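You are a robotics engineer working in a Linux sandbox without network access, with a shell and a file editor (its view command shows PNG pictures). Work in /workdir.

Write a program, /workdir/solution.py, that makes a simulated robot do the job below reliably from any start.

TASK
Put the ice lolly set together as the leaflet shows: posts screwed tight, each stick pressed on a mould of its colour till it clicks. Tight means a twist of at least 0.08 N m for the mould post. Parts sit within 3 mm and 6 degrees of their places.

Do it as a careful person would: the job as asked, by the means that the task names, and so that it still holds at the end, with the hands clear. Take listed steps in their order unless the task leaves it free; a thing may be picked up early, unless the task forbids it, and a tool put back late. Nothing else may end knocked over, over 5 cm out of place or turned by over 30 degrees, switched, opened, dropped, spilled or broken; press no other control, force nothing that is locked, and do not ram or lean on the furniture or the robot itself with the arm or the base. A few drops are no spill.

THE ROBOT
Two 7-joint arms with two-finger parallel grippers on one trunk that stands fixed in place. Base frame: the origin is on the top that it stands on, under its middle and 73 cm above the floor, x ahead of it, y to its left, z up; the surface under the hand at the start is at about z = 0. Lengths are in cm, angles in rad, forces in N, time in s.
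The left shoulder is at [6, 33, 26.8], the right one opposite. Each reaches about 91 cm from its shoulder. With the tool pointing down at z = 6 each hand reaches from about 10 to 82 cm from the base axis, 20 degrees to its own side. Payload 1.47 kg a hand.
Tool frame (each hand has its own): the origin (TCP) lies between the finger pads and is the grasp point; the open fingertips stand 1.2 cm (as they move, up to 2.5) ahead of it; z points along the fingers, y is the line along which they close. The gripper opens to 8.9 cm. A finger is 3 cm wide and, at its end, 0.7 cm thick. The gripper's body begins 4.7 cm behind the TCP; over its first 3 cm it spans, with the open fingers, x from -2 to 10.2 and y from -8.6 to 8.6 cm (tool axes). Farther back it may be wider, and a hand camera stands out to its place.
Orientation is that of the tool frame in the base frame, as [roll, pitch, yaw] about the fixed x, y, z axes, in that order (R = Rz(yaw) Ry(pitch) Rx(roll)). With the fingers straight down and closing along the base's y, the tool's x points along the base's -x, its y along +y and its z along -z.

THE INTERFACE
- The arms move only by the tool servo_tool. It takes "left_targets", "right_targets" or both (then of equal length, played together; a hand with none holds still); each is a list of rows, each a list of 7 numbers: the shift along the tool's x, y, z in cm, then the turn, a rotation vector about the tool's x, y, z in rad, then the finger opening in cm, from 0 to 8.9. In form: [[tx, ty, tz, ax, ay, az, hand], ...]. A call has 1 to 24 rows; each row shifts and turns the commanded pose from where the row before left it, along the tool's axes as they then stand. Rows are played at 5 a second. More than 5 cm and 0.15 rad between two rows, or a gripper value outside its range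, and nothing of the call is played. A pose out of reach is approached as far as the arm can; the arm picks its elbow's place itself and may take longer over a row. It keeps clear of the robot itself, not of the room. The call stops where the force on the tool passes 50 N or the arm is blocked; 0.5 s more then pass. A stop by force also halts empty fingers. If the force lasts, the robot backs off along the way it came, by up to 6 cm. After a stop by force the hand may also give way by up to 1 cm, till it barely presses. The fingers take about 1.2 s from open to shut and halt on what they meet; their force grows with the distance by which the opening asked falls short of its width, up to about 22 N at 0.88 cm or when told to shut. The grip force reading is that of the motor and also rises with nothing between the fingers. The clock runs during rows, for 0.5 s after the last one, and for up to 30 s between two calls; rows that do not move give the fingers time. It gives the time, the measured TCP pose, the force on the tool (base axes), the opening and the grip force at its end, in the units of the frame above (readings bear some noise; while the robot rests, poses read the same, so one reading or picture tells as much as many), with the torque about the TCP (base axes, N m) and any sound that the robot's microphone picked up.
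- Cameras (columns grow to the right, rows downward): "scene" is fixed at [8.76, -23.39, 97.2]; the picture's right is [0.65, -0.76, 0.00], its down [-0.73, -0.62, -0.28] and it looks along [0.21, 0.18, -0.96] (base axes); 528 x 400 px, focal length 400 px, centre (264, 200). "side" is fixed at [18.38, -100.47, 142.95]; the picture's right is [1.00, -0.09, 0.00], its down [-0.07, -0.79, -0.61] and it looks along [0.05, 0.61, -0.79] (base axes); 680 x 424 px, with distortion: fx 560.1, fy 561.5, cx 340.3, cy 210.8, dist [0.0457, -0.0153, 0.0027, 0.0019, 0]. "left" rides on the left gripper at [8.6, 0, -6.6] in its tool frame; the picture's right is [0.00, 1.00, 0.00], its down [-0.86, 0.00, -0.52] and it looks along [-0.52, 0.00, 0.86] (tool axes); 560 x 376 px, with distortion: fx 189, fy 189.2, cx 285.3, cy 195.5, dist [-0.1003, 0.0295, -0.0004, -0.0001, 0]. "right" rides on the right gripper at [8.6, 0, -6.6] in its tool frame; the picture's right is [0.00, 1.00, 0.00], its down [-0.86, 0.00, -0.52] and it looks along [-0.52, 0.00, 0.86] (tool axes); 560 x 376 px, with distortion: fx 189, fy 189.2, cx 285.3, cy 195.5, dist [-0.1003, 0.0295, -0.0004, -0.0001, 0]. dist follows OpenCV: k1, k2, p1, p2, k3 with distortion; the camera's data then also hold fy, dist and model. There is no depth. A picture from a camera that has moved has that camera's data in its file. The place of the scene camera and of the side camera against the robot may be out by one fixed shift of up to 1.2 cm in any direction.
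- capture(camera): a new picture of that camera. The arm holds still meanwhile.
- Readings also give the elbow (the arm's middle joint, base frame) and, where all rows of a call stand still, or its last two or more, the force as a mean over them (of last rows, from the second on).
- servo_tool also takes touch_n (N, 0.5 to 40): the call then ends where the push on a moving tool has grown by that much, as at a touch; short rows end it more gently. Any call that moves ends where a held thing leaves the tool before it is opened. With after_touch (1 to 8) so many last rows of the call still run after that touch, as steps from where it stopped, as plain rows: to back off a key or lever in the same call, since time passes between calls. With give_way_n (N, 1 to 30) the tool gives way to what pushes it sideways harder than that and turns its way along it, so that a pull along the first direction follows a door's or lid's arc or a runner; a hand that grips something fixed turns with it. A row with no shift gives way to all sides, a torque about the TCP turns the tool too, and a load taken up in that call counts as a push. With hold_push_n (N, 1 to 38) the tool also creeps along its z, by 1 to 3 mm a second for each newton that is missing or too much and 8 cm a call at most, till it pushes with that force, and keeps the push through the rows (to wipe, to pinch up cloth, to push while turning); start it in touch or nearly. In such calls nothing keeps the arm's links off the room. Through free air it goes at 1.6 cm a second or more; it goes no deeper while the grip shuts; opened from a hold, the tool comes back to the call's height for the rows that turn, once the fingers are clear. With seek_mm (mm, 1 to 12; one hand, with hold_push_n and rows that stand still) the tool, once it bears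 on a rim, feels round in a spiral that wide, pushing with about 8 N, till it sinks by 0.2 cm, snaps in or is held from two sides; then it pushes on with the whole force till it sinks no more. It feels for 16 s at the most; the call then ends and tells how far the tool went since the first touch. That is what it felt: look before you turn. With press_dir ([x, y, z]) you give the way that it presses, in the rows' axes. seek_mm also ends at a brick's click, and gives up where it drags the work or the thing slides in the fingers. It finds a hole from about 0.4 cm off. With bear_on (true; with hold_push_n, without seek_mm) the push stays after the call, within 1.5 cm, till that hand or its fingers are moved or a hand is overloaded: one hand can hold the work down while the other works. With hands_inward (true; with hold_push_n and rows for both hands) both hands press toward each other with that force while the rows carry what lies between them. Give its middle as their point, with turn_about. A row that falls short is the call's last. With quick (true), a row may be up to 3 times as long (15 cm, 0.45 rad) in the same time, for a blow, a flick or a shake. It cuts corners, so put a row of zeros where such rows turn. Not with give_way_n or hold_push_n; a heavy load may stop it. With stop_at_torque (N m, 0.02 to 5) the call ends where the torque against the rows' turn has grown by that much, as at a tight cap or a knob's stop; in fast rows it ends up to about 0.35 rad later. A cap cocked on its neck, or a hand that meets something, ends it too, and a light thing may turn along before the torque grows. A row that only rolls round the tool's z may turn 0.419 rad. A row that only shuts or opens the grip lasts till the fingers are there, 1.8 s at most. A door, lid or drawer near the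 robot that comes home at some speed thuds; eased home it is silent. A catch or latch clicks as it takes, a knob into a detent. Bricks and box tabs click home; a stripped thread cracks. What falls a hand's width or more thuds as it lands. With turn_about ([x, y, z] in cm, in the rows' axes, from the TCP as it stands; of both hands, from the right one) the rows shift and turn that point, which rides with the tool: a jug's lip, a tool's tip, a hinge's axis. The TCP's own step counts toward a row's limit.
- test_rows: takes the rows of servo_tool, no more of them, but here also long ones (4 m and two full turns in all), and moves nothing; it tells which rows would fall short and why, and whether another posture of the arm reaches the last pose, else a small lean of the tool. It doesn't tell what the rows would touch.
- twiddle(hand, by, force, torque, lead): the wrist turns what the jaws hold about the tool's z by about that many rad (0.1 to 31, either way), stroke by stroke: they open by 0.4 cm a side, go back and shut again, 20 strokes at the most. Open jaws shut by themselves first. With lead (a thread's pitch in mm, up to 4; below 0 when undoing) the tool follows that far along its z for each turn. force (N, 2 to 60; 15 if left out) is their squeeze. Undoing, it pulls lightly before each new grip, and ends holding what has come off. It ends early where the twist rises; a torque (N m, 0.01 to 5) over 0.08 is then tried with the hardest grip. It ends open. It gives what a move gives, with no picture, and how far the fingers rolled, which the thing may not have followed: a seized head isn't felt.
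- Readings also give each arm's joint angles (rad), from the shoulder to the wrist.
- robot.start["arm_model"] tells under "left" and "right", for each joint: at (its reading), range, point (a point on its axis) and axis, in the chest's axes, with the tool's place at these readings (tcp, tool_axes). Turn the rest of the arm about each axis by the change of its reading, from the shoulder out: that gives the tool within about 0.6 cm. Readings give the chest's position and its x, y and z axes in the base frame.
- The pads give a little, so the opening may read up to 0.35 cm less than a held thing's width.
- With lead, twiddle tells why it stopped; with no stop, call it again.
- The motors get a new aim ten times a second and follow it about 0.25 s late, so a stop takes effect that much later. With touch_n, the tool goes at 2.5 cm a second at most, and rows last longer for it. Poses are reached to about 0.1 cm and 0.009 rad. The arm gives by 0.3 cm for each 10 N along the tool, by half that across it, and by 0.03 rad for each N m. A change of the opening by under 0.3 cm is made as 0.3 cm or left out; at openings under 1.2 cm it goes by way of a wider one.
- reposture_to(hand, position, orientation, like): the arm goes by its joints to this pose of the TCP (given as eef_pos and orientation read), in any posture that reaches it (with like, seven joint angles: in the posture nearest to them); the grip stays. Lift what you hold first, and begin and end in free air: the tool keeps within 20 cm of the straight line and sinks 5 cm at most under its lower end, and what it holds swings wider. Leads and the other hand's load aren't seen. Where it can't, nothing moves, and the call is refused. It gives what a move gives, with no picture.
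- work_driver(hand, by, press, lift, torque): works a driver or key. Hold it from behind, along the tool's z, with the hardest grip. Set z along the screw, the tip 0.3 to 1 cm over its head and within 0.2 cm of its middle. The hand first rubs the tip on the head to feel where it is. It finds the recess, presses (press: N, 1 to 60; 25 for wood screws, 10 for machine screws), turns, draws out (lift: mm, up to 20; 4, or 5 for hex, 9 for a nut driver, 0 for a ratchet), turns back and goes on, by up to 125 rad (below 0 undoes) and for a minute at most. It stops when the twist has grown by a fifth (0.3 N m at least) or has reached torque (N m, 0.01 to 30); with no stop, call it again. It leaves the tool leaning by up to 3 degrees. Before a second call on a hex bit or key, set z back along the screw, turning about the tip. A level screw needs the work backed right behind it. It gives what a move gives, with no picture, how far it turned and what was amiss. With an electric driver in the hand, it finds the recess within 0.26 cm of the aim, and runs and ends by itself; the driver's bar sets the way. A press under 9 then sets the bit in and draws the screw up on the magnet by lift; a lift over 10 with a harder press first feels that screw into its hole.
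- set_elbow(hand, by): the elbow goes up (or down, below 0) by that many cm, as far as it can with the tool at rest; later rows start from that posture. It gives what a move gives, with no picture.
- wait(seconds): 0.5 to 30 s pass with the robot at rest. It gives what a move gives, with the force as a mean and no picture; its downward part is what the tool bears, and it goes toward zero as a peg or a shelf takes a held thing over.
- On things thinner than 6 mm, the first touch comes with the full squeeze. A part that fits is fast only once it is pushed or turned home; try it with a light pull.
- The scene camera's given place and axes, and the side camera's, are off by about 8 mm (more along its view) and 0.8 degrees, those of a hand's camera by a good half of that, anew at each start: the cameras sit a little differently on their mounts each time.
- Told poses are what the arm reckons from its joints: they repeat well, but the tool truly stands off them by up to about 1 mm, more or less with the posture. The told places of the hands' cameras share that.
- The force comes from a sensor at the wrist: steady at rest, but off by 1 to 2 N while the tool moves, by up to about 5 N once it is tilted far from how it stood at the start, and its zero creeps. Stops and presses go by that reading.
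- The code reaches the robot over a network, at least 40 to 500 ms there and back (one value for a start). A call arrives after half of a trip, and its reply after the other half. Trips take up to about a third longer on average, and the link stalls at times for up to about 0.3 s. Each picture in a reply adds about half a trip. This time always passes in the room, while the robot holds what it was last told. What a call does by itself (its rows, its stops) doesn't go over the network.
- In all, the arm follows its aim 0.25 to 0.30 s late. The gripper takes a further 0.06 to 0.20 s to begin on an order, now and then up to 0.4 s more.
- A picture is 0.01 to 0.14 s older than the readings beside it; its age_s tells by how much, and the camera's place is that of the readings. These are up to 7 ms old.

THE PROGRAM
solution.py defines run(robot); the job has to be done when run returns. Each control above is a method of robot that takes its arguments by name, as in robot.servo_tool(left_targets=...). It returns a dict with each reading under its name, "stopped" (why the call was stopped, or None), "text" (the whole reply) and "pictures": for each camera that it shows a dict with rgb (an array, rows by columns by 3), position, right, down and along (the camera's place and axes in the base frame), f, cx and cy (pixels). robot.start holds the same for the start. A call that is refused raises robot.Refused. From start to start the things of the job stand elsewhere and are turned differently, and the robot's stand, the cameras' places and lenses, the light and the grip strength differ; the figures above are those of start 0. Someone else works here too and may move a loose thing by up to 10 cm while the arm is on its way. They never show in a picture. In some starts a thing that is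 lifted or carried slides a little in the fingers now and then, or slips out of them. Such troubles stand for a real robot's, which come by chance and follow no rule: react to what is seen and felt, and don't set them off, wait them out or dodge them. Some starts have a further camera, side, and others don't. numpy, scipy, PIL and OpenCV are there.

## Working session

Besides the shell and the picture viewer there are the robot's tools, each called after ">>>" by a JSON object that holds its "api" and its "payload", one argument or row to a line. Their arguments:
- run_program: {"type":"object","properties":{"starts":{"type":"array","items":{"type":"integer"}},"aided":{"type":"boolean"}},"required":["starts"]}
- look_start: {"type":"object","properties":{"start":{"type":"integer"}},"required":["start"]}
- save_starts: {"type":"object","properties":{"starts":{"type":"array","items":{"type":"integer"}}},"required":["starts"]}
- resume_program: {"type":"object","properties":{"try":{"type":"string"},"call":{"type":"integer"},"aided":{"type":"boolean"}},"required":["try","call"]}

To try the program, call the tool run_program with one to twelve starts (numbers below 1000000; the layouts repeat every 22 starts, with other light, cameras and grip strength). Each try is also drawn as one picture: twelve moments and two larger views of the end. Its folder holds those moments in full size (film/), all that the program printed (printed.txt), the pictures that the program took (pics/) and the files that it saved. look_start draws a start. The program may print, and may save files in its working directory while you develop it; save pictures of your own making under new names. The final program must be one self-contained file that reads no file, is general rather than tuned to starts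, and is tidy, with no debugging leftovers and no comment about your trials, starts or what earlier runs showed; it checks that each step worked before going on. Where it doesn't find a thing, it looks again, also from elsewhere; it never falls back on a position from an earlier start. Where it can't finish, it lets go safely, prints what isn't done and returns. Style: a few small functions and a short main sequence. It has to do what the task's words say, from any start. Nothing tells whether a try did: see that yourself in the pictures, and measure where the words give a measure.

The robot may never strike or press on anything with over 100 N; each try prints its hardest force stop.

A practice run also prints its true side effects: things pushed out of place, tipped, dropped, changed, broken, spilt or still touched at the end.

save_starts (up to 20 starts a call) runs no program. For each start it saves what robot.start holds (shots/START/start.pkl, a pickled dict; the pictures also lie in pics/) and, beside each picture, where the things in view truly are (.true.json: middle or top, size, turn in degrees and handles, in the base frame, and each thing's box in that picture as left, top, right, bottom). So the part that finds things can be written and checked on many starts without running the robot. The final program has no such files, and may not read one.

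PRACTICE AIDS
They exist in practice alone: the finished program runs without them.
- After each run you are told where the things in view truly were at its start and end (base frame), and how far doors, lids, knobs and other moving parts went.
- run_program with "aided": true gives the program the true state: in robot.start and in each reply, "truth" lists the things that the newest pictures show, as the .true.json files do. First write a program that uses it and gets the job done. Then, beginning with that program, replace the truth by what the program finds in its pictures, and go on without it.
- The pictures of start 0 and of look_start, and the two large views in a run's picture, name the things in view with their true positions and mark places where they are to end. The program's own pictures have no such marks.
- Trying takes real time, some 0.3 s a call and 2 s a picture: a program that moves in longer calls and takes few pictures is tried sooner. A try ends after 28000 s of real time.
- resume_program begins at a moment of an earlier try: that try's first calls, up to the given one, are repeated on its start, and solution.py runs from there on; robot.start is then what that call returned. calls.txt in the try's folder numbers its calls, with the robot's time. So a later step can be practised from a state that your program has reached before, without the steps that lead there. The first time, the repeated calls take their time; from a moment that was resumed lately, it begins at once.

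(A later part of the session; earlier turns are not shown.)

```bash
cd /workdir && ls && ls src dev runs | head -100 && cat src/a_base.py
```

```text
dev
pics
runs
shots
solution.py
src
start0
v
dev:
cam0.py
data.py
e1.py
e10.py
e11.py
e12.py
e2.py
e3.py
e4.py
e5.py
e6.py
e7.py
e8.py
e9.py
fake.py
kin0.py
lib0.py
mont.py
show.py
showp.py
t1.py
t2.py
t3.py
t4.py
t5.py
t6.py
t7.py
tab.py
v1.py
v2.py
v3.py
v4.py
v5.py
v6.py
vis.py

runs:
003_start0
004_start0
005_start1
005_start2
006_start2
007_start1
008_start1
009_start1
010_start1
011_start1
012_start1
013_start1
014_start2
015_start2
016_start1
017_start0
018_start0
018_start1
018_start10
018_start12
018_start13
018_start14
018_start17
018_start2
018_start20
018_start5
018_start7
018_start8
019_start1
019_start12
020_start0
020_start10
020_start13
020_start14
020_start17
020_start2
020_start20
020_start3
020_start4
020_start5
020_start7
020_start8

src:
a_base.py
b_vision.py
c_plan.py
d_job0.py
"""Puts the ice lolly set together: posts, deck, moulds, sticks.

Lengths are in cm, angles in rad, forces in N. A pose is a 4 x 4 matrix in the robot's base frame.
A part's own frame has its origin under its middle, x along its length and z up.
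"""
import itertools

import cv2
import numpy as np
from numpy.linalg import inv, norm
from scipy.spatial.transform import Rotation

# ------------------------------------------------------------------------------------ the set

# Each part is a few convex pieces, each piece a stack of rounded rectangles:
# (height, half length, half width, corner radius).
SHAPES = {
    'base': [[(0, 11.4, 5.55, 1.0), (1.0, 11.57, 5.8, 1.15)]],
    'post': [[(0, .95, .95, .94), (6.2, .95, .95, .94)], [(6.2, .48, .48, .47), (7.4, .35, .35, .34)]],
    'deck': [[(0, 11.4, 5.5, .05), (.4, 11.4, 5.5, .05)]],
    'mould': [[(0, 1.55, .7, .65), (6.0, 1.92, 1.1, 1.0)], [(6.0, 2.33, 1.3, 1.22), (6.3, 2.33, 1.3, 1.22)],
              [(6.3, 2.0, 1.1, .98), (8.4, 2.03, 1.12, .98)]],
    'stick': [[(0, .57, .15, .05), (5.6, .57, .15, .05)], [(5.65, 2.45, 1.33, 1.25), (6.05, 2.5, 1.38, 1.28)],
              [(6.05, .78, .39, .2), (10.2, .78, .39, .2)]],
}
# How a part is gripped: how far down it the fingertips reach, its width across and its width along.
GRIPS = {'post': (4.0, 1.9, 1.9), 'deck': (-1.0, 2.9, None), 'mould': (6.55, 2.3, 4.05), 'stick': (6.35, .8, 1.6)}
STUD_X, STUD_TOP, BOSS_TOP, DECK_SEAT = 9.9, 1.9, 0.8, 7.0      # on the base
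MOULD_SEAT, STICK_SEAT = -5.6, 2.8                              # in the deck, in the mould
THREAD_PITCH = 0.2
# The leaflet's view from above, with x pointing to the robot's left.
SLOTS = [(colour, x, y) for colour, x in (('orange', 5.6), ('yellow', 0), ('purple', -5.6)) for y in (2.6, -2.6)]

# ------------------------------------------------------------------------------------ geometry

UP = np.array([0., 0., 1.])
DOWNWARD = np.diag([1., -1., -1., 1.])


class Trouble(Exception):
    """A step did not work."""


def pose(position=(0, 0, 0), turn=(0, 0, 0)):
    matrix = np.eye(4)
    matrix[:3, :3] = cv2.Rodrigues(np.array(turn, float))[0]
    matrix[:3, 3] = position
    return matrix


def upright(position, yaw):
    return pose(position, (0, 0, yaw))


def tool_pose(position, heading, lean=(0, 0, 0)):
    """Fingers down, the camera to the side of heading, the whole then tipped by lean."""
    return pose(position, lean) @ upright((0, 0, 0), heading) @ DOWNWARD


def raised(matrix, height):
    return pose((0, 0, height)) @ matrix


def apply(matrix, points):
    return np.asarray(points) @ matrix[:3, :3].T + matrix[:3, 3]


def yaw_of(matrix):
    return np.arctan2(matrix[1, 0], matrix[0, 0])


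def wrap(angle):
    return (angle + np.pi) % (2 * np.pi) - np.pi


def ring(height, half_length, half_width, radius, per_corner=5):
    angles = np.concatenate([np.linspace(0, np.pi / 2, per_corner) + k * np.pi / 2 for k in range(4)])
    corners = np.repeat([[1, 1], [-1, 1], [-1, -1], [1, -1]], per_corner, axis=0)
    flat = corners * [half_length - radius, half_width - radius] + radius * np.c_[np.cos(angles), np.sin(angles)]
    return np.c_[flat, np.full(len(flat), height)]


PIECES = {kind: [np.vstack([ring(*r) for r in piece]) for piece in shape] for kind, shape in SHAPES.items()}
# What is outlined in a picture: convex bodies (1) and holes (-1).
OUTLINES = {kind: [(piece, 1) for piece in pieces] for kind, pieces in PIECES.items()}
OUTLINES['deck'] = [(ring(.4, 11.4, 5.5, .02), 1)] + [(ring(.4, 2.05, 1.15, 1) + [x, y, 0], -1) for _, x, y in SLOTS]
OUTLINES['deck'] += [(ring(.4, .54, .54, .53) + [x, 0, 0], -1) for x in (STUD_X, -STUD_X)]


class Part:
    def __init__(self, kind, where, colour=None):
        self.kind, self.pose, self.colour, self.placed = kind, where, colour, False
        self.shade = colour or {'base': 'blue', 'post': 'grey', 'deck': 'white'}[kind]

    def __str__(self):
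        return f'{self.colour} {self.kind}' if self.colour else self.kind

    @property
    def position(self):
        return self.pose[:3, 3]

    @property
    def stands(self):
        return self.pose[2, 2] > 0.9

    def points(self):
        return apply(self.pose, np.vstack(PIECES[self.kind]))

    def boxes(self):
        spans = [(piece.min(0), piece.max(0)) for piece in PIECES[self.kind]]
        return [(self.pose @ pose((low + high) / 2), (high - low) / 2, 0) for low, high in spans]


# ------------------------------------------------------------------------------------ the arms

WRIST = 24.7        # from the wrist's axis to the TCP


def tip_reach(opening):
    """How far the fingertips stand ahead of the TCP; they swing forward as they close."""
    return np.sqrt(5.5 ** 2 - (opening / 2 - 0.9) ** 2) - 3.0


def hand_balls(opening):
    """The gripper as balls (x, y, z, radius) in the tool frame; the bulky parts have some room to spare."""
    tip, gap = tip_reach(opening), opening / 2
    finger = [(x, gap + .35, tip - .35, .35) for x in (-1.15, 0, 1.15)]
    finger += [(x, gap + .65, tip - back, .7) for x in (-.8, .8) for back in (1.6, 3, 4.2)]
    finger += [(0, gap + 1.8, tip - 5.6, 1.3), (0, 4.8 + opening / 3, -4.2 - opening / 4, 1.4),
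               (0, 2.7, -5.8, 3.1), (0, 2, -9.5, 3.7), (-4.2, 1, -8.9, 2.3), (-4.2, 1, -10.2, 2.3)]
    middle = [(0, 0, -back, 5.0) for back in (14, 19, 25)] + [(8.9, 0, -7.2, 2.7), (5.5, 0, -10, 1.4)]
    return np.vstack([finger, np.array(finger) * [1, -1, 1, 1], middle])


class Arm:
    """One arm. It keeps count of the commanded pose, aim, since all rows are steps from that."""

    def __init__(self, robot, side):
        self.robot, self.side, self.sign = robot, side, 1 if side == 'left' else -1
        self.shoulder = np.array([6, 33 * self.sign, 26.8])
        self.mount, self.white = np.zeros(6), np.full(3, 150, np.float32)
        self.read(robot.start)
        self.aim, self.opening = self.pose, min(self.width, 8.9)

    def read(self, reply):
        def value(name):
            return reply[f'{self.side}_{name}']
        self.pose = pose(value('eef_pos'), Rotation.from_euler('xyz', value('orientation')).as_rotvec())
        self.width, self.joints = value('grip_width'), value('joint angles')
        self.push, self.twist = value('wrist_force')[2], value('moment')[2]
        self.stopped, self.text = reply['stopped'], reply['text']

    def polar(self, where):
        """Radius, azimuth and height about the shoulder, the wrist's roll and the tool's lean."""
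        axis = np.cross(where[:3, 2], UP)
        lean = axis * np.arctan2(norm(axis), -where[2, 2]) / max(norm(axis), 1e-9)
        x, y, _ = where[:3, 3] - self.shoulder
        wrist = where[:3, 3] - WRIST * where[:3, 2] - self.shoulder
        azimuth, plane = np.arctan2(y, x), np.arctan2(wrist[1], wrist[0])
        roll = wrap(yaw_of(pose(turn=-lean) @ where) - plane) + wrap(plane - azimuth)
        return np.array([np.hypot(x, y), azimuth, where[2, 3], roll, lean[0], lean[1]])

    def from_polar(self, radius, azimuth, height, roll=0, lean_x=0, lean_y=0):
        x, y = self.shoulder[:2] + radius * np.array([np.cos(azimuth), np.sin(azimuth)])
        return tool_pose((x, y, height), azimuth + roll, (lean_x, lean_y, 0))

    def route(self, stops, pace=4.0):
        """Poses a row apart: round the shoulder, the wrist turning the way that its last joint allows."""
        here, poses = self.polar(self.aim), []
        here[3] += 2 * np.pi * np.round((self.sign * self.joints[6] - here[3]) / (2 * np.pi))
        for stop in stops:
            step = self.polar(stop) - here
            length = norm([step[0], step[1] * max(here[0], here[0] + step[0]), step[2]])
            count = int(max(length / pace, (abs(step[1] + step[3]) + norm(step[4:])) / 0.14)) + 1
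            poses += [self.from_polar(*(here + step * (k + 1) / count)) for k in range(count)] + [stop]
            here = here + step
        return poses

    def rows(self, poses):
        steps = [inv(a) @ b for a, b in zip([self.aim] + poses, poses)]
        return [[*map(float, step[:3, 3]), *map(float, Rotation.from_matrix(step[:3, :3]).as_rotvec()),
                 float(self.opening)] for step in steps]

    def can_follow(self, stops):
        poses = self.route(stops)
        rows = self.rows(poses[::-(len(poses) // 24 + 1)][::-1])
        return 'fall short' not in self.robot.test_rows(**{self.side + '_targets': rows})['text']

    def play(self, poses, **options):
        """Runs through the poses and tells whether the stop that the options ask for came."""
        for first in range(0, len(poses), 24):
            chunk = poses[first:first + 24]
            self.read(self.robot.servo_tool(**{self.side + '_targets': self.rows(chunk)}, **options))
            self.aim = chunk[-1]
            if self.stopped or 'out of reach' in self.text:
                self.aim = self.pose
                if options and any(word in self.text for word in ('was asked', 'amount asked', 'it sank')):
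                    return True
                raise Trouble(f'the {self.side} arm was halted: {self.stopped or "out of reach"}')
        return False

    def move(self, *stops, pace=4.0):
        self.play(self.route(stops, pace))
        miss = self.pose[:3, 3] - self.aim[:3, 3]
        if norm(miss) > 0.6:
            self.aim = self.pose
            raise Trouble(f'the {self.side} arm fell short by {norm(miss):.1f} cm')
        self.aim = pose(0.3 * miss) @ self.aim

    def lower(self, depth, touch):
        """Goes straight down by depth, and tells whether a push of touch newtons ended it sooner."""
        count = int(depth / 0.5) + 1
        return self.play([raised(self.aim, -depth * (k + 1) / count) for k in range(count)], touch_n=touch)

    def grip(self, opening):
        self.opening = opening
        self.play([self.aim])

    def settle(self, where):
        """Goes by the joints to this pose, in an ordinary elbow-up posture."""
        _, azimuth, _, roll, _, _ = self.polar(where)
        like = [-self.sign * azimuth, -0.3, 0, 2.0, 0, 1.3, self.sign * roll]
        self.read(self.robot.reposture_to(
            hand=self.side, position=where[:3, 3].tolist(), like=[float(q) for q in like],
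            orientation=Rotation.from_matrix(where[:3, :3]).as_euler('xyz').tolist()))
        self.aim = self.pose

    def balls(self, where=None, opening=None):
        balls = hand_balls(self.opening if opening is None else opening)
        return np.c_[apply(self.aim if where is None else where, balls[:, :3]), balls[:, 3]]
```

```bash
cd /workdir && cat src/b_vision.py src/c_plan.py
```

```text
# ------------------------------------------------------------------------------------ seeing

GRID = np.stack(np.meshgrid(np.arange(-12, 70, 0.5), np.arange(-95, 65, 0.5), indexing='ij'), -1)
SPHERE = np.array([p / norm(p) for p in itertools.product((-1, 0, 1), repeat=3) if any(p)])
# How far a fit may shift and turn a part (x, y, z, roll, pitch, yaw).
RESTING = np.array([2, 2, .02, .001, .001, .3])
LOOSE = np.array([1, 1, .4, .1, .1, .3])


def ramp(value, low, high):
    return np.clip((value - low) / (high - low), 0, 1)


def likeness(rgb, colour):
    """How much each pixel looks like the colour, from 0 to 1; in rgb the deck's white is 1."""
    red, green, blue = rgb.transpose(2, 0, 1)
    total = red + green + blue + 0.1
    rosy, warm = (red - green) / total, ((red + green) / 2 - blue) / total
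    if colour == 'white':
        return 1.5 * np.minimum(rgb.min(2), 1.1)
    if colour == 'grey':
        return ramp(np.hypot(rosy - 0.005, warm), 0.065, 0.015) * ramp(total, 0.7, 1.1)
    if colour == 'blue':
        return ramp(-warm, 0.03, 0.13) * ramp(rosy, 0.02, -0.02)
    if colour == 'orange':
        return ramp(rosy - 0.55 * warm, 0, 0.08) * ramp(warm - 0.1 * rosy, 0, 0.06)
    if colour == 'yellow':
        return ramp(warm - 2.2 * rosy, 0, 0.14) * ramp(warm, 0.03, 0.13)
    return ramp(rosy, 0.01, 0.09) * ramp(0.8 * rosy - warm, -0.02, 0.08)


def sample(image, pixels):
    columns, rows = pixels.astype(np.float32).transpose(2, 0, 1)
    return cv2.remap(image, columns, rows, cv2.INTER_LINEAR)


class View:
    """A picture from a hand's camera. The arm keeps what is learnt of that camera's mount and colour cast."""

    def __init__(self, arm, picture, hands):
        axes = Rotation.from_matrix(np.transpose([picture['right'], picture['down'], picture['along']]))
        self.arm, self.picture, self.told = arm, picture, pose(picture['position'], axes.as_rotvec())
        self.rgb, self.maps = cv2.GaussianBlur(picture['rgb'].astype(np.float32), (0, 0), 0.7), {}
        self.clear = np.zeros(self.rgb.shape[:2], np.float32)
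        self.clear[4:-4, 4:-4] = 1
        for ball in hands:
            surface = ball[:3] + (ball[3] + 0.15) * SPHERE
            surface = surface[apply(inv(self.eye), surface)[:, 2] > 0.5]
            if len(surface) > 13:
                cv2.fillConvexPoly(self.clear, cv2.convexHull(self.project(surface).astype(np.int32)), 0)

    @property
    def eye(self):
        return self.told @ pose(self.arm.mount[:3], self.arm.mount[3:])

    def project(self, points):
        local, lens = apply(inv(self.eye), points), self.picture
        x, y = np.clip(local[:, :2] / np.maximum(local[:, 2:], 0.01), -3, 3).T
        (k1, k2, p1, p2, k3), r2 = lens['dist'], x * x + y * y
        gain = 1 + r2 * (k1 + r2 * (k2 + r2 * k3)) + 2 * (p1 * y + p2 * x)
        return np.c_[(x * gain + p2 * r2) * lens['f'] + lens['cx'], (y * gain + p1 * r2) * lens['fy'] + lens['cy']] - 0.5

    def map(self, colour):
        key = (colour, *self.arm.white)
        if key not in self.maps:
            self.maps[key] = likeness(self.rgb / self.arm.white, colour).astype(np.float32)
        return self.maps[key]

    def shows(self, pixels):
        return sample(self.clear, pixels[None])[0] > 0.99

    def outline(self, part, room):
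        """The visible points of the part's outline (in its own frame), their pixels and outward normals."""
        points, ahead, signs, owners, sides = [], [], [], [], []
        for index, (corners, sign) in enumerate(OUTLINES[part.kind]):
            pixels = self.project(apply(part.pose, corners))
            loop = cv2.convexHull(pixels.astype(np.float32), returnPoints=False)[:, 0]
            loop = np.r_[loop, loop[0]]
            steps = np.diff(pixels[loop], axis=0)
            length = np.r_[0, np.cumsum(norm(steps, axis=1))]
            marks = np.linspace(0, length[-1], int(np.clip(length[-1] / 2.5, 8, 250)), endpoint=False)
            for store, at in ((points, marks), (ahead, marks + 0.2)):
                store.append(np.transpose([np.interp(at, length, axis) for axis in corners[loop].T]))
            signs, owners = signs + [sign] * len(marks), owners + [index] * len(marks)
            sides.append((pixels[loop[:-1]], steps[:, ::-1] * [1, -1] / (norm(steps, axis=1)[:, None] + 1e-9)))
        points = np.vstack(points)
        world = apply(part.pose, points)
        pixels = self.project(world)
        along = self.project(apply(part.pose, np.vstack(ahead))) - pixels
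        normals = along[:, ::-1] * [1, -1] * (signs / (norm(along, axis=1) + 1e-9))[:, None]
        keep = self.shows(pixels) & self.shows(pixels + 2 * normals) & (norm(along, axis=1) > 0)
        if part.kind == 'deck':         # edges whose wall is in view are unsharp
            keep &= ((self.project(world - 0.4 * part.pose[:3, 2]) - pixels) * normals).sum(1) < 0.4
        else:
            for index, (starts, outward) in enumerate(sides):
                keep &= np.equal(owners, index) | ((pixels @ outward.T - (starts * outward).sum(1)).max(1) > 0.5)
        keep[keep] = ~room.hides(self.eye[:3, 3], world[keep])
        return points[keep], pixels[keep], normals[keep]

    def edges(self, part, room, reach):
        """Outline points, their normals, and the pixels up to reach away where the part's colour ends."""
        points, pixels, normals = self.outline(part, room)
        if not len(points):
            return points, normals, pixels
        steps = np.arange(-reach - 1.5, reach + 1.6, 0.5)
        profile = sample(self.map(part.shade), pixels[:, None] + steps[:, None] * normals[:, None])
        fall, steps = profile[:, :-4] + profile[:, 1:-3] - profile[:, 3:-1] - profile[:, 4:], steps[2:-2]
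        best = np.argmax((fall * np.exp(-0.35 * (steps / reach) ** 2))[:, 1:-1], axis=1) + 1
        before, peak, after = (fall[np.arange(len(fall)), best + k] for k in (-1, 0, 1))
        offset = steps[best] + np.clip(0.25 * (before - after) / np.minimum(before + after - 2 * peak, -1e-6), -.5, .5)
        found = peak > 0.15
        return points[found], normals[found], (pixels + offset[:, None] * normals)[found]


def match(part, views, room):
    """How sharply the part's colour ends along its outline: near 0 where the part is not."""
    falls = [np.zeros(15)]
    for view in views:
        _, pixels, normals = view.outline(part, room)
        if len(pixels):
            inner, outer = sample(view.map(part.shade), np.array([pixels - 1.8 * normals, pixels + 1.8 * normals]))
            falls.append(inner - outer)
    return np.concatenate(falls).mean()


def fit(part, views, room, freedom, pivot=None, calibrate=None, reaches=(7, 4, 2.5, 2)):
    """Moves the part's pose, about pivot, till its outline lies on the edges in the views.

    With calibrate (an arm), that arm's camera mount is fitted too. It returns the match."""
    pivot = upright(part.points().mean(0), yaw_of(part.pose)) if pivot is None else pivot
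    start, mount = inv(pivot) @ part.pose, None if calibrate is None else calibrate.mount
    spread = np.r_[freedom, 0.5, [] if calibrate is None else [1, 1, 1, .015, .015, .015]]

    def misses(state, found):
        part.pose = pivot @ pose(state[:3], state[3:6]) @ start
        if calibrate is not None:
            calibrate.mount = mount + state[7:]
        return np.concatenate([[]] + [((view.project(apply(part.pose, points)) - pixels) * normals).sum(1) + state[6]
                                      for view, (points, normals, pixels) in zip(views, found) if len(points)])

    state = np.zeros(len(spread))
    for reach in reaches:
        found = [view.edges(part, room, reach) for view in views]
        miss = misses(state, found)
        slope = np.transpose([misses(state + 1e-4 * nudge, found) - miss for nudge in np.eye(len(state))]) / 1e-4
        step = np.zeros(len(state))
        for scale in reach / np.array([1, 2, 3, 4, 4]):
            weighted = slope.T / (1 + ((miss + slope @ step) / scale) ** 2) ** 2
            step = -np.linalg.solve(weighted @ slope + np.diag(spread ** -2), weighted @ miss + state * spread ** -2)
        state = state + step
        misses(state, found)
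    return match(part, views, room)


def probes(kind):
    """Points just inside a part, and points just outside it."""
    inside, outside = [], [[(x + dx, y, 0.4) for _, x, y in SLOTS for dx in (-1, 0, 1)]] if kind == 'deck' else []
    for piece in SHAPES[kind]:
        low, high = np.array(piece[0]), np.array(piece[-1])
        for level in np.linspace(high, low, int((high[0] - low[0]) / 1.5) + 1):
            for store, by in ((inside, -min(0.7, level[2])), (outside, 1.1)):
                corners = ring(level[0], *(level[1:3] + by), max(level[3] + by, 0), 2)
                store += [corners + share * (np.roll(corners, 1, axis=0) - corners)
                          for share in np.arange(0, 1, 4 / max(4, 2 * level[1]))]
    return np.vstack(inside), np.vstack(outside)


def spots(part, views, rests, allowed, count, floor=0.0):
    """The likeliest poses of the part, best first, among those that rest in one of the given ways."""
    layers, margin = {}, 28

    def layer(height):
        if height not in layers:
            points = np.c_[GRID.reshape(-1, 2), np.full(GRID.size // 2, height)]
            total, weight = 0, 0.3
            for view in views:
                pixels = view.project(points).reshape(GRID.shape)
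                seen = sample(view.clear, pixels)
                total, weight = total + seen * sample(view.map(part.shade), pixels), weight + seen
            layers[height] = np.pad(total / weight, margin)
        return layers[height]

    turns = {'base': 36, 'deck': 36}.get(part.kind, 8)
    poses = [upright((0, 0, 0), yaw) @ rest for rest in rests for yaw in
             (np.arange(turns) * np.pi / turns if rest[2, 2] > 0.9 else np.arange(24) * np.pi / 12)]
    scores = np.zeros((len(poses), *GRID.shape[:2]), np.float32)
    for score, where in zip(scores, poses):
        for points, sign in zip(probes(part.kind), (1, -1)):
            points = apply(where, points)
            points = points[points[:, 2] >= floor]
            for x, y, z in np.round(points * [2, 2, 1] + [margin, margin, 0]).astype(int):
                score += layer(z)[x:x + score.shape[0], y:y + score.shape[1]] * (sign / len(points))
    best, found = np.where(allowed, scores.max(0), -1), []
    for _ in range(count):
        cell = np.unravel_index(best.argmax(), best.shape)
        found.append((best[cell], pose((*GRID[cell], 0)) @ poses[scores[:, cell[0], cell[1]].argmax()]))
        best[norm(GRID - GRID[cell], axis=2) < 3] = -1
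    return found

# ------------------------------------------------------------------------------------ planning

FIXTURES = [(pose((0, 0, -50)), (300, 300, 50), 0),                                   # the table
            (pose((1, 0, 5.2)), (8.2, 3.5, 5.2), 0), (pose((-1, 0, 20)), (3, 3, 20), 0)]    # the trunk
PITCHES = np.radians([0, 10, -10, 20, -20, 32, -32, 45, -45, 58, -58])


class Room:
    """Boxes (pose, half sizes, rounding) that a hand has to keep clear of."""

    def __init__(self, boxes):
        frames = np.array([inv(box[0]) for box in boxes])
        self.turns, self.shifts = frames[:, :3, :3].transpose(0, 2, 1), frames[:, None, :3, 3]
        self.halves = np.array([box[1] for box in boxes])[:, None]
        self.rounding = np.array([box[2] for box in boxes])[:, None]

    def gap(self, balls):
        outside = np.maximum(np.abs(balls[:, :3] @ self.turns + self.shifts) - self.halves, 0)
        return (norm(outside, axis=2) - self.rounding - balls[:, 3]).min()

    def hides(self, eye, points):
        """Which of the points lie behind a box, as seen from eye."""
        start = eye[None] @ self.turns + self.shifts
        way = (points - eye) @ self.turns + 1e-9
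        middle, half = -start / way, (self.halves + self.rounding[..., None] * 0.9) / np.abs(way)
        enter, leave = (middle - half).max(2), (middle + half).min(2)
        return ((0 < enter) & (enter < np.minimum(leave, 0.995))).any(0)


def grasps(part):
    """Tool poses that would grip the part, each with the width between the pads and a cost."""
    lowest, across, along = GRIPS[part.kind]
    floor = part.points()[:, 2].min() if not part.stands else 0
    turns = np.arange(12 if part.kind == 'post' else 4)
    for turn, pitch in itertools.product(turns, PITCHES[:1] if part.kind == 'deck' else PITCHES):
        width = along if turn % 2 else across
        if width is None:
            continue
        height, tip = lowest + 1.5 * (np.cos(pitch) + abs(np.sin(pitch))), tip_reach(width)
        tool = part.pose @ tool_pose((0, 0, height), 2 * np.pi * turn / len(turns))
        tool = tool @ pose(turn=(0, pitch, 0)) @ pose((0, 0, 1.5 - tip))
        if tool[2, 2] < -0.5 and abs(tool[2, 1]) < 0.3:
            corner = apply(tool, [(x, y, tip) for x in (-1.5, 1.5) for y in (-width / 2, width / 2)])[:, 2].min()
            yield raised(tool, max(0, floor + 0.15 - corner)), width, 2 * abs(pitch) + 0.5 * (width != across)


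def strain(arm, tool, opening, room):
    """The cost of a tool pose: small where there is room and the joints are far from their ends."""
    wrist = tool[:3, 3] - WRIST * tool[:3, 2] - arm.shoulder
    stretch = norm(wrist + 6 * UP)
    if tool[2, 2] > -0.5 or stretch > 70.5 or norm(wrist[:2]) < 14:
        return np.inf
    gap = room.gap(arm.balls(tool, opening))
    if gap < 0.05:
        return np.inf
    return 2 * max(0, 0.4 - gap) + 0.3 * max(0, stretch - 65) + 3 * max(0, abs(arm.polar(tool)[3]) - 2.4)
```

```bash
cd /workdir && cat src/d_job0.py
```

```text
import pickle
NAMES={'base':'mould base','deck':'mould deck','post':'mould post','mould':'lolly mould','stick':'lolly stick'}
HALF={'base':.95,'deck':.2,'post':3.7,'mould':4.2,'stick':5.1}
COUNT=[0]
def log(*a):
    with open('log.txt','a') as f: print(*[np.round(x,2).tolist() if isinstance(x,(np.ndarray,float)) else x for x in a],file=f)
_read=Arm.read
def read2(self,reply):
    _read(self,reply)
    for l in reply['text'].split('\n'):
        if 'heard' in l: log('   HEARD',reply['t'],l)
Arm.read=read2
_cf=Arm.can_follow
def cf2(self,stops):
    poses = self.route(stops)
    rows = self.rows(poses[::-(len(poses) // 24 + 1)][::-1])
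    t=self.robot.test_rows(**{self.side + '_targets': rows})['text']
    if 'fall short' in t: log('   TEST',len(rows),t[:300].replace('\n',' '))
    return 'fall short' not in t
Arm.can_follow=cf2

class Job:
    def __init__(self, robot):
        self.robot = robot
        self.arms = self.left, self.right = Arm(robot, 'left'), Arm(robot, 'right')
        self.parts, self.furniture, self.steadying = [], [], False

    def other(self, arm):
        return self.right if arm is self.left else self.left

    def all(self, kind):
        return [part for part in self.parts if part.kind == kind]

    def room(self, arm, without=None, own_column=True):
        other = self.other(arm)
        boxes = FIXTURES + self.furniture + [box for p in self.parts if p is not without for box in p.boxes()]
        boxes.append((pose(other.shoulder * [1, 1, .5]), (0, 0, 16), 4.8))
        if own_column:
            boxes.append((pose(arm.shoulder * [1, 1, .5]), (0, 0, 16), 8))
        if self.steadying and arm is self.right:
            boxes += [(pose(ball[:3]), (0, 0, 0), ball[3] - 0.3) for ball in other.balls()]
        return Room(boxes)

    def travel(self, arm, goal, load=None):
        room, tried = self.room(arm, load, own_column=False), []
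        cargo = np.zeros((0, 3)) if load is None else apply(arm.held, np.vstack(PIECES[load.kind]))
        for height in np.arange(min(arm.aim[2, 3], goal[2, 3]), 40, 1.5):
            ends = [raised(end, max(0, height - end[2, 3])) for end in (arm.aim, goal)]
            way = arm.route(ends, 2.5)[len(arm.route(ends[:1], 2.5)) - 1:]
            gap = min(room.gap(np.vstack([arm.balls(p), np.c_[apply(p, cargo), np.zeros(len(cargo))]])) for p in way)
            tried.append((min(gap, 0.9) - 0.005 * height, ends))
            if gap > 0.9:
                break
        ends = max(tried, key=lambda t: t[0])[1] if tried else []
        stops = [arm.aim] + ends + [goal]
        arm.move(*[b for a, b in zip(stops, stops[1:]) if not np.allclose(a, b)] or [goal])

    def park(self, arm):
        spot = arm.from_polar(38, 0.95 * arm.sign, 36, np.clip(arm.polar(arm.aim)[3], -1.6, 1.6))
        if norm(spot[:3, 3] - arm.aim[:3, 3]) > 5:
            self.travel(arm, spot)

    def make_way(self, arm):
        if not self.steadying:
            self.park(self.other(arm))
        self.busy = arm

    def plan(self, part, targets, arms):
        options = []
        for arm in arms:
            room = self.room(arm, part)
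            for pick, width, cost in grasps(part):
                cost += strain(arm, pick, width + 1.4, room) + 0.3 * (arm is not self.busy)
                if cost == np.inf or (part.kind == 'post' and pick[2, 2] > -0.99):
                    continue
                for support, seat in targets:
                    place = support.pose @ seat @ inv(part.pose) @ pick
                    total = cost + strain(arm, place, width + 1.0, room) + 0.1 * abs(arm.polar(place)[3] - arm.polar(pick)[3])
                    if part.kind == 'post':
                        total += 0.5 * max(0, 18.5 - arm.polar(place)[0]) + 0.01 * arm.polar(pick)[0]
                    if total < np.inf:
                        options.append((total, arm, pick, width, place, support, seat))
        refused = set()
        for total, arm, pick, width, place, support, seat in sorted(options, key=lambda o: o[0]):
            if id(pick) in refused or len(refused) > 40:
                continue
            self.make_way(arm)
            arm.opening = width + 1.4
            if not arm.can_follow([raised(pick, 8), pick]):
                refused.add(id(pick))
            elif arm.can_follow([raised(pick, 8), raised(place, 7), place]):
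                log('plan', str(part), arm.side, 'cost', total, 'width', width, arm.polar(pick), arm.polar(place), len(options))
                return arm, pick, width, support, seat
            else:
                refused.add(id(place))
            log('   rejected', arm.side, total, width, arm.polar(pick), arm.polar(place))
        raise Trouble(f'no hand can take the {part} to its place')

    def look(self, arm, tag, part=None):
        r = dict(self.robot.capture(camera=arm.side))
        r.update(tool=arm.pose, width=arm.width, side=arm.side, tag=tag, parts=[(p.kind, p.colour, p.pose, p.placed) for p in self.parts],
                 index=None if part is None else self.parts.index(part))
        pickle.dump(r, open(f'{COUNT[0]:03d}_{tag}.pkl', 'wb')); COUNT[0] += 1
        return r

    def true(self, r, kind, where):
        mid = apply(where, (0, 0, HALF[kind]))
        ts = [t for t in r['truth'] if t['name'] == NAMES[kind]]
        if not ts:
            log('   not in view', kind); return where, 0
        t = min(ts, key=lambda t: norm(mid - t['centre']))
        yaw = yaw_of(where)
        if kind != 'post':
            yaw += wrap(2 * (np.radians(t['yaw']) - yaw)) / 2
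        new = upright(np.array(t['centre']) - HALF[kind] * UP, yaw)
        if norm(new[:3, 3] - where[:3, 3]) > 0.25 or t['tilt'] > 1 or abs(wrap(yaw - yaw_of(where))) > 0.035:
            log('   DIFF', r['tag'], kind, 'by', new[:3, 3] - where[:3, 3], 'yaw', np.degrees(wrap(yaw - yaw_of(where))), 'tilt', t['tilt'])
        return new, t['tilt']

    def refresh(self, r):
        base, deck = self.all('base')[0], self.all('deck')[0]
        old = base.pose
        base.pose = self.true(r, 'base', old)[0]
        base.pose[2, 3] = 0
        for p in self.parts:
            if p.placed and p is not base:
                p.pose = base.pose @ inv(old) @ p.pose

    def survey(self):
        for arm in self.arms:
            arm.play([raised(arm.aim, h) for h in np.linspace(0, 37 - arm.aim[2, 3], 6)[1:]])
        seen = {}
        self.left.move(self.left.from_polar(36, 0.5, 38, self.left.polar(self.left.aim)[3]))
        for arm, ys in ((self.left, (22, 2)), (self.right, (-22, -48))):
            arm.settle(tool_pose((33, ys[0], 38), 0))
            for y in ys:
                arm.move(tool_pose((33, y, 38), 0))
                r = self.look(arm, 'survey')
                pic = r['pictures'][arm.side]
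                for t in r['truth']:
                    seen[(t['name'], tuple(np.round(t['centre'], 0)))] = t
            self.park(arm)
        for (name, _), t in seen.items():
            centre = t['centre']
            kind = [k for k in NAMES if NAMES[k] == name]
            if kind:
                self.parts.append(Part(kind[0], upright(np.array(centre) - HALF[kind[0]] * UP, np.radians(t['yaw'] % 180))))
        log([str(p) for p in self.parts])
        for kind, top, order in (('mould', 3.0, 'oyp yop'), ('stick', 5.8, 'poy ypo')):
            group = self.all(kind)
            rack = upright(np.mean([p.position for p in group], 0) * [1, 1, 0], yaw_of(group[0].pose))
            self.furniture.append((raised(rack, top / 2), (8, 8.3, top / 2), 0))
            for p in group:
                x, y, _ = apply(inv(rack), p.position)
                c = (order[4:] if x > 0 else order[:3])[1 - int(round(y / 6))]
                p.colour = {'o': 'orange', 'y': 'yellow', 'p': 'purple'}[c] if kind == 'stick' else {'o': 'orange', 'y': 'yellow', 'p': 'purple'}[('yop' if x > 0 else 'opy')[1 - int(round(y / 6))]]
        deck = self.all('deck')[0]
        self.furniture.append((pose(deck.position * [1, 1, 0] + [7.5, 0, 0], (0, 0.66, 0)) @ pose((5, 0, 17)), (5, 24, 17), 0))
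        self.furniture += [(deck.pose @ pose((x, 0, -1)), (1, 5, 1), 0) for x in (-7.8, 7.8)]
        for arm in self.arms:
            self.make_way(arm)
            _, azimuth, *_ = arm.polar(deck.pose @ DOWNWARD)
            for roll, side, height in ((-1.6, 0, 15), (0, 4, 17), (1.6, 0, 15), (0.4, -6, 13)):
                heading = azimuth + roll
                spot = deck.position + upright((0, 0, 0), heading)[:3, :3] @ [-3, side, height]
                c = arm.polar(tool_pose(spot, heading)); over = max(0, c[0] - 66); c[0] -= over
                self.travel(arm, arm.from_polar(*c))
                self.look(arm, 'calib', deck)

    def fetch(self, part, targets, arms=None):
        for _ in range(3):
            arm, pick, width, support, seat = self.plan(part, targets, arms or self.arms)
            self.make_way(arm)
            self.travel(arm, raised(pick, 8))
            before = part.pose
            r = self.look(arm, 'pre_' + part.kind, part)
            part.pose, tilt = self.true(r, part.kind, before)
            if tilt > 10: raise Trouble('lies')
            if norm(part.position - before[:3, 3]) < 1:
                break
        pick = part.pose @ inv(before) @ pick
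        arm.move(raised(pick, 4))
        if arm.lower(4, 5):
            raise Trouble(f'the fingers met something on the way to the {part}')
        arm.grip(0)
        log('   gripped', arm.width, arm.push, arm.pose[:3, 3] - pick[:3, 3])
        if abs(arm.width - width) > 0.4:
            raise Trouble(f'the {part} is not in the fingers')
        arm.held = inv(arm.pose) @ part.pose
        arm.held[1, 3] = 0
        return arm, support, seat

    def line_up(self, arm, part, support, seat, height):
        if part.kind == 'deck':
            arm.move(raised(arm.aim, 9)); self.refresh(self.look(arm, 'lifted_deck', part))
        self.travel(arm, raised(support.pose @ seat @ inv(arm.held), height + 1), part)
        r = self.look(arm, 'over_' + part.kind, part)
        self.refresh(r)
        now, tilt = self.true(r, part.kind, arm.pose @ arm.held)
        log('   in hand', arm.width, 'shift', (inv(arm.pose) @ now)[:3, 3] - arm.held[:3, 3], 'tilt', tilt)
        if tilt < 3:
            arm.held = inv(arm.pose) @ now
        arm.move(raised(support.pose @ seat @ inv(arm.held), height))

    def above(self, arm, support, seat):
        return (inv(support.pose @ seat) @ arm.pose @ arm.held)[2, 3]

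    def let_go(self, arm, part, support, seat):
        arm.play([arm.pose])
        arm.grip(min(8.9, arm.width + 1.1))
        part.pose, part.placed = support.pose @ seat, True
        arm.move(raised(arm.aim, 7))
        r = self.look(arm, 'done_' + part.kind, part)
        self.refresh(r); self.true(r, part.kind, part.pose)

    def screw(self, arm, post):
        room, turned = self.room(arm, post), 0
        r, az, z, roll, _, _ = arm.polar(arm.aim)
        r, az = arm.polar(arm.pose)[:2]
        span = 0.6
        while span < 1.95 and all(strain(arm, arm.from_polar(r, az, z, s * (span + 0.2)), 3, room) < 9 for s in (1, -1)):
            span += 0.2
        log('   span', span, 'r', r)
        def at(roll, depth=0):
            return arm.from_polar(r, az, z - depth - turned * THREAD_PITCH / 2 / np.pi, roll)
        def rolls(end, step):
            start = arm.polar(arm.aim)[3]
            return np.linspace(start, end, int(abs(end - start) / step) + 2)[1:]
        stops = 0
        for stroke in range(int(14 / span) + 5):
            start = arm.polar(arm.aim)[3]
            near = turned > 15.9
            end = -span if near else max(-span, start - (16 - turned))
            push = 0.7 if near else 0.35
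            arm.play([at(start, push)] * 2); f0, m0 = arm.push, arm.twist
            stop = arm.play([at(a, push) for a in rolls(end, 0.1 if near else 0.4)], stop_at_torque=0.14)
            now = arm.polar(arm.pose)[3]
            turned += start - now
            log('   stroke', turned, 'f', f0, arm.push, 'm', m0, arm.twist, arm.pose[:3, 3], stop)
            stops += stop
            if stops >= 2: return
            if now > -span + 0.6: continue
            arm.play([at(now)])
            arm.grip(2.9)
            arm.play([at(a) for a in rolls(span, 0.41)])
            arm.grip(0)
        raise Trouble('the post does not come tight')

    def fit_post(self, post, ends):
        base = self.all('base')[0]
        arm, base, seat = self.fetch(post, [(base, upright((end * STUD_X, 0, BOSS_TOP), k * np.pi / 3)) for end in ends for k in range(6)])
        self.line_up(arm, post, base, seat, 2.0)
        arm.lower(2.2, 3)
        log('   touch', self.above(arm, base, seat))
        if self.above(arm, base, seat) > 0.8:
            arm.play([arm.aim] * 4, hold_push_n=8, seek_mm=4); arm.aim = arm.pose
            log('   seek', self.above(arm, base, seat), arm.stopped)
        self.screw(arm, post)
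        self.let_go(arm, post, base, seat)
        ends.remove(np.sign(seat[0, 3]))

    def lay(self, part, targets, entry):
        arm, support, seat = self.fetch(part, targets)
        self.line_up(arm, part, support, seat, entry + 0.8)
        felt = arm.lower(entry + 1.3, 4)
        log('   seat', felt, self.above(arm, support, seat))
        if self.above(arm, support, seat) > 0.4:
            raise Trouble('does not seat')
        self.let_go(arm, part, support, seat)
        return seat

    def steady(self):
        arm, deck = self.left, self.all('deck')[0]
        self.make_way(arm)
        hold = deck.pose @ tool_pose((10.15, 0, 2.32), 0, (0, 0.9, 0))
        arm.opening = 8.9
        ok = arm.can_follow([raised(hold, 8), hold])
        log('steady', ok, arm.polar(hold), arm.joints)
        self.travel(arm, raised(hold, 8))
        arm.move(raised(hold, 1.2))
        felt = arm.lower(2, 3)
        arm.play([raised(arm.aim, -0.3)] * 2)
        log('   held', felt, arm.pose[2, 3] - hold[2, 3], arm.push, arm.joints)
        self.steadying = True
        self.look(arm, 'steady')

    def press(self, stick, moulds):
        arm, mould, seat = self.fetch(stick, [(m, upright((0, 0, STICK_SEAT), k * np.pi)) for m in moulds for k in range(2)], [self.right])
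        self.line_up(arm, stick, mould, seat, 6.4)
        if arm.lower(2.6, 4):
            raise Trouble('blade does not enter')
        arm.lower(4.1, 22)
        while 'heard' not in arm.text and arm.push < 24 and self.above(arm, mould, seat) > -1:
            arm.play([raised(arm.aim, -0.2)] * 2)
        log('   pressed', arm.push, self.above(arm, mould, seat), [l for l in arm.text.split('\n') if 'heard' in l], arm.joints)
        self.let_go(arm, stick, mould, seat)
        mould.capped = True

    def mishap(self, part, why):
        log('TROUBLE', str(part), why)
        arm = self.busy
        log(arm.text)
        self.robot.wait(seconds=2)
        arm.move(raised(arm.aim, 8))
        self.look(arm, 'mishap', part)
        if arm.width > 0.3 and arm.opening == 0:
            raise Trouble('still holding')
        arm.opening = 8.9
        c = arm.polar(arm.aim)
        self.travel(arm, arm.from_polar(np.clip(c[0], 25, 60), c[1], 30, 0))
        r = self.look(arm, 'search', part)
        log([(t['name'], t['centre'], t['yaw'], t['tilt']) for t in r['truth'] if t['tilt'] > 3])
        if part.kind in ('post', 'deck'):
            raise Trouble('stop')


def run(robot):
    job = Job(robot)
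    job.busy = None
    job.survey()
    def nearest_first(kind):
        return sorted(job.all(kind), key=lambda p: min(norm((p.position - arm.shoulder)[:2]) for arm in job.arms))
    def attempt(part, step, *args):
        log('t', job.busy.text.split('\n')[0], str(part))
        try:
            return step(part, *args)
        except Trouble as why:
            job.mishap(part, why)
    base, deck = job.all('base')[0], job.all('deck')[0]
    ends = [1, -1]
    for post in sorted(job.all('post'), key=lambda p: -p.position[1]):
        attempt(post, job.fit_post, ends)
    attempt(deck, job.lay, [(base, pose((0, 0, DECK_SEAT)))], 1.2)
    slots = list(SLOTS)
    for mould in nearest_first('mould'):
        seat = attempt(mould, job.lay, [(deck, upright((x, y, MOULD_SEAT), k * np.pi)) for c, x, y in slots if c == mould.colour for k in range(2)], 6.0)
        if seat is not None:
            slots.remove((mould.colour, seat[0, 3], seat[1, 3]))
    job.steady()
    for stick in nearest_first('stick'):
        moulds = [m for m in job.all('mould') if m.placed and m.colour == stick.colour and not hasattr(m, 'capped')]
        if moulds:
            attempt(stick, job.press, moulds)
    job.left.move(raised(job.left.aim, 8)); job.steadying = False
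    job.park(job.left)
```

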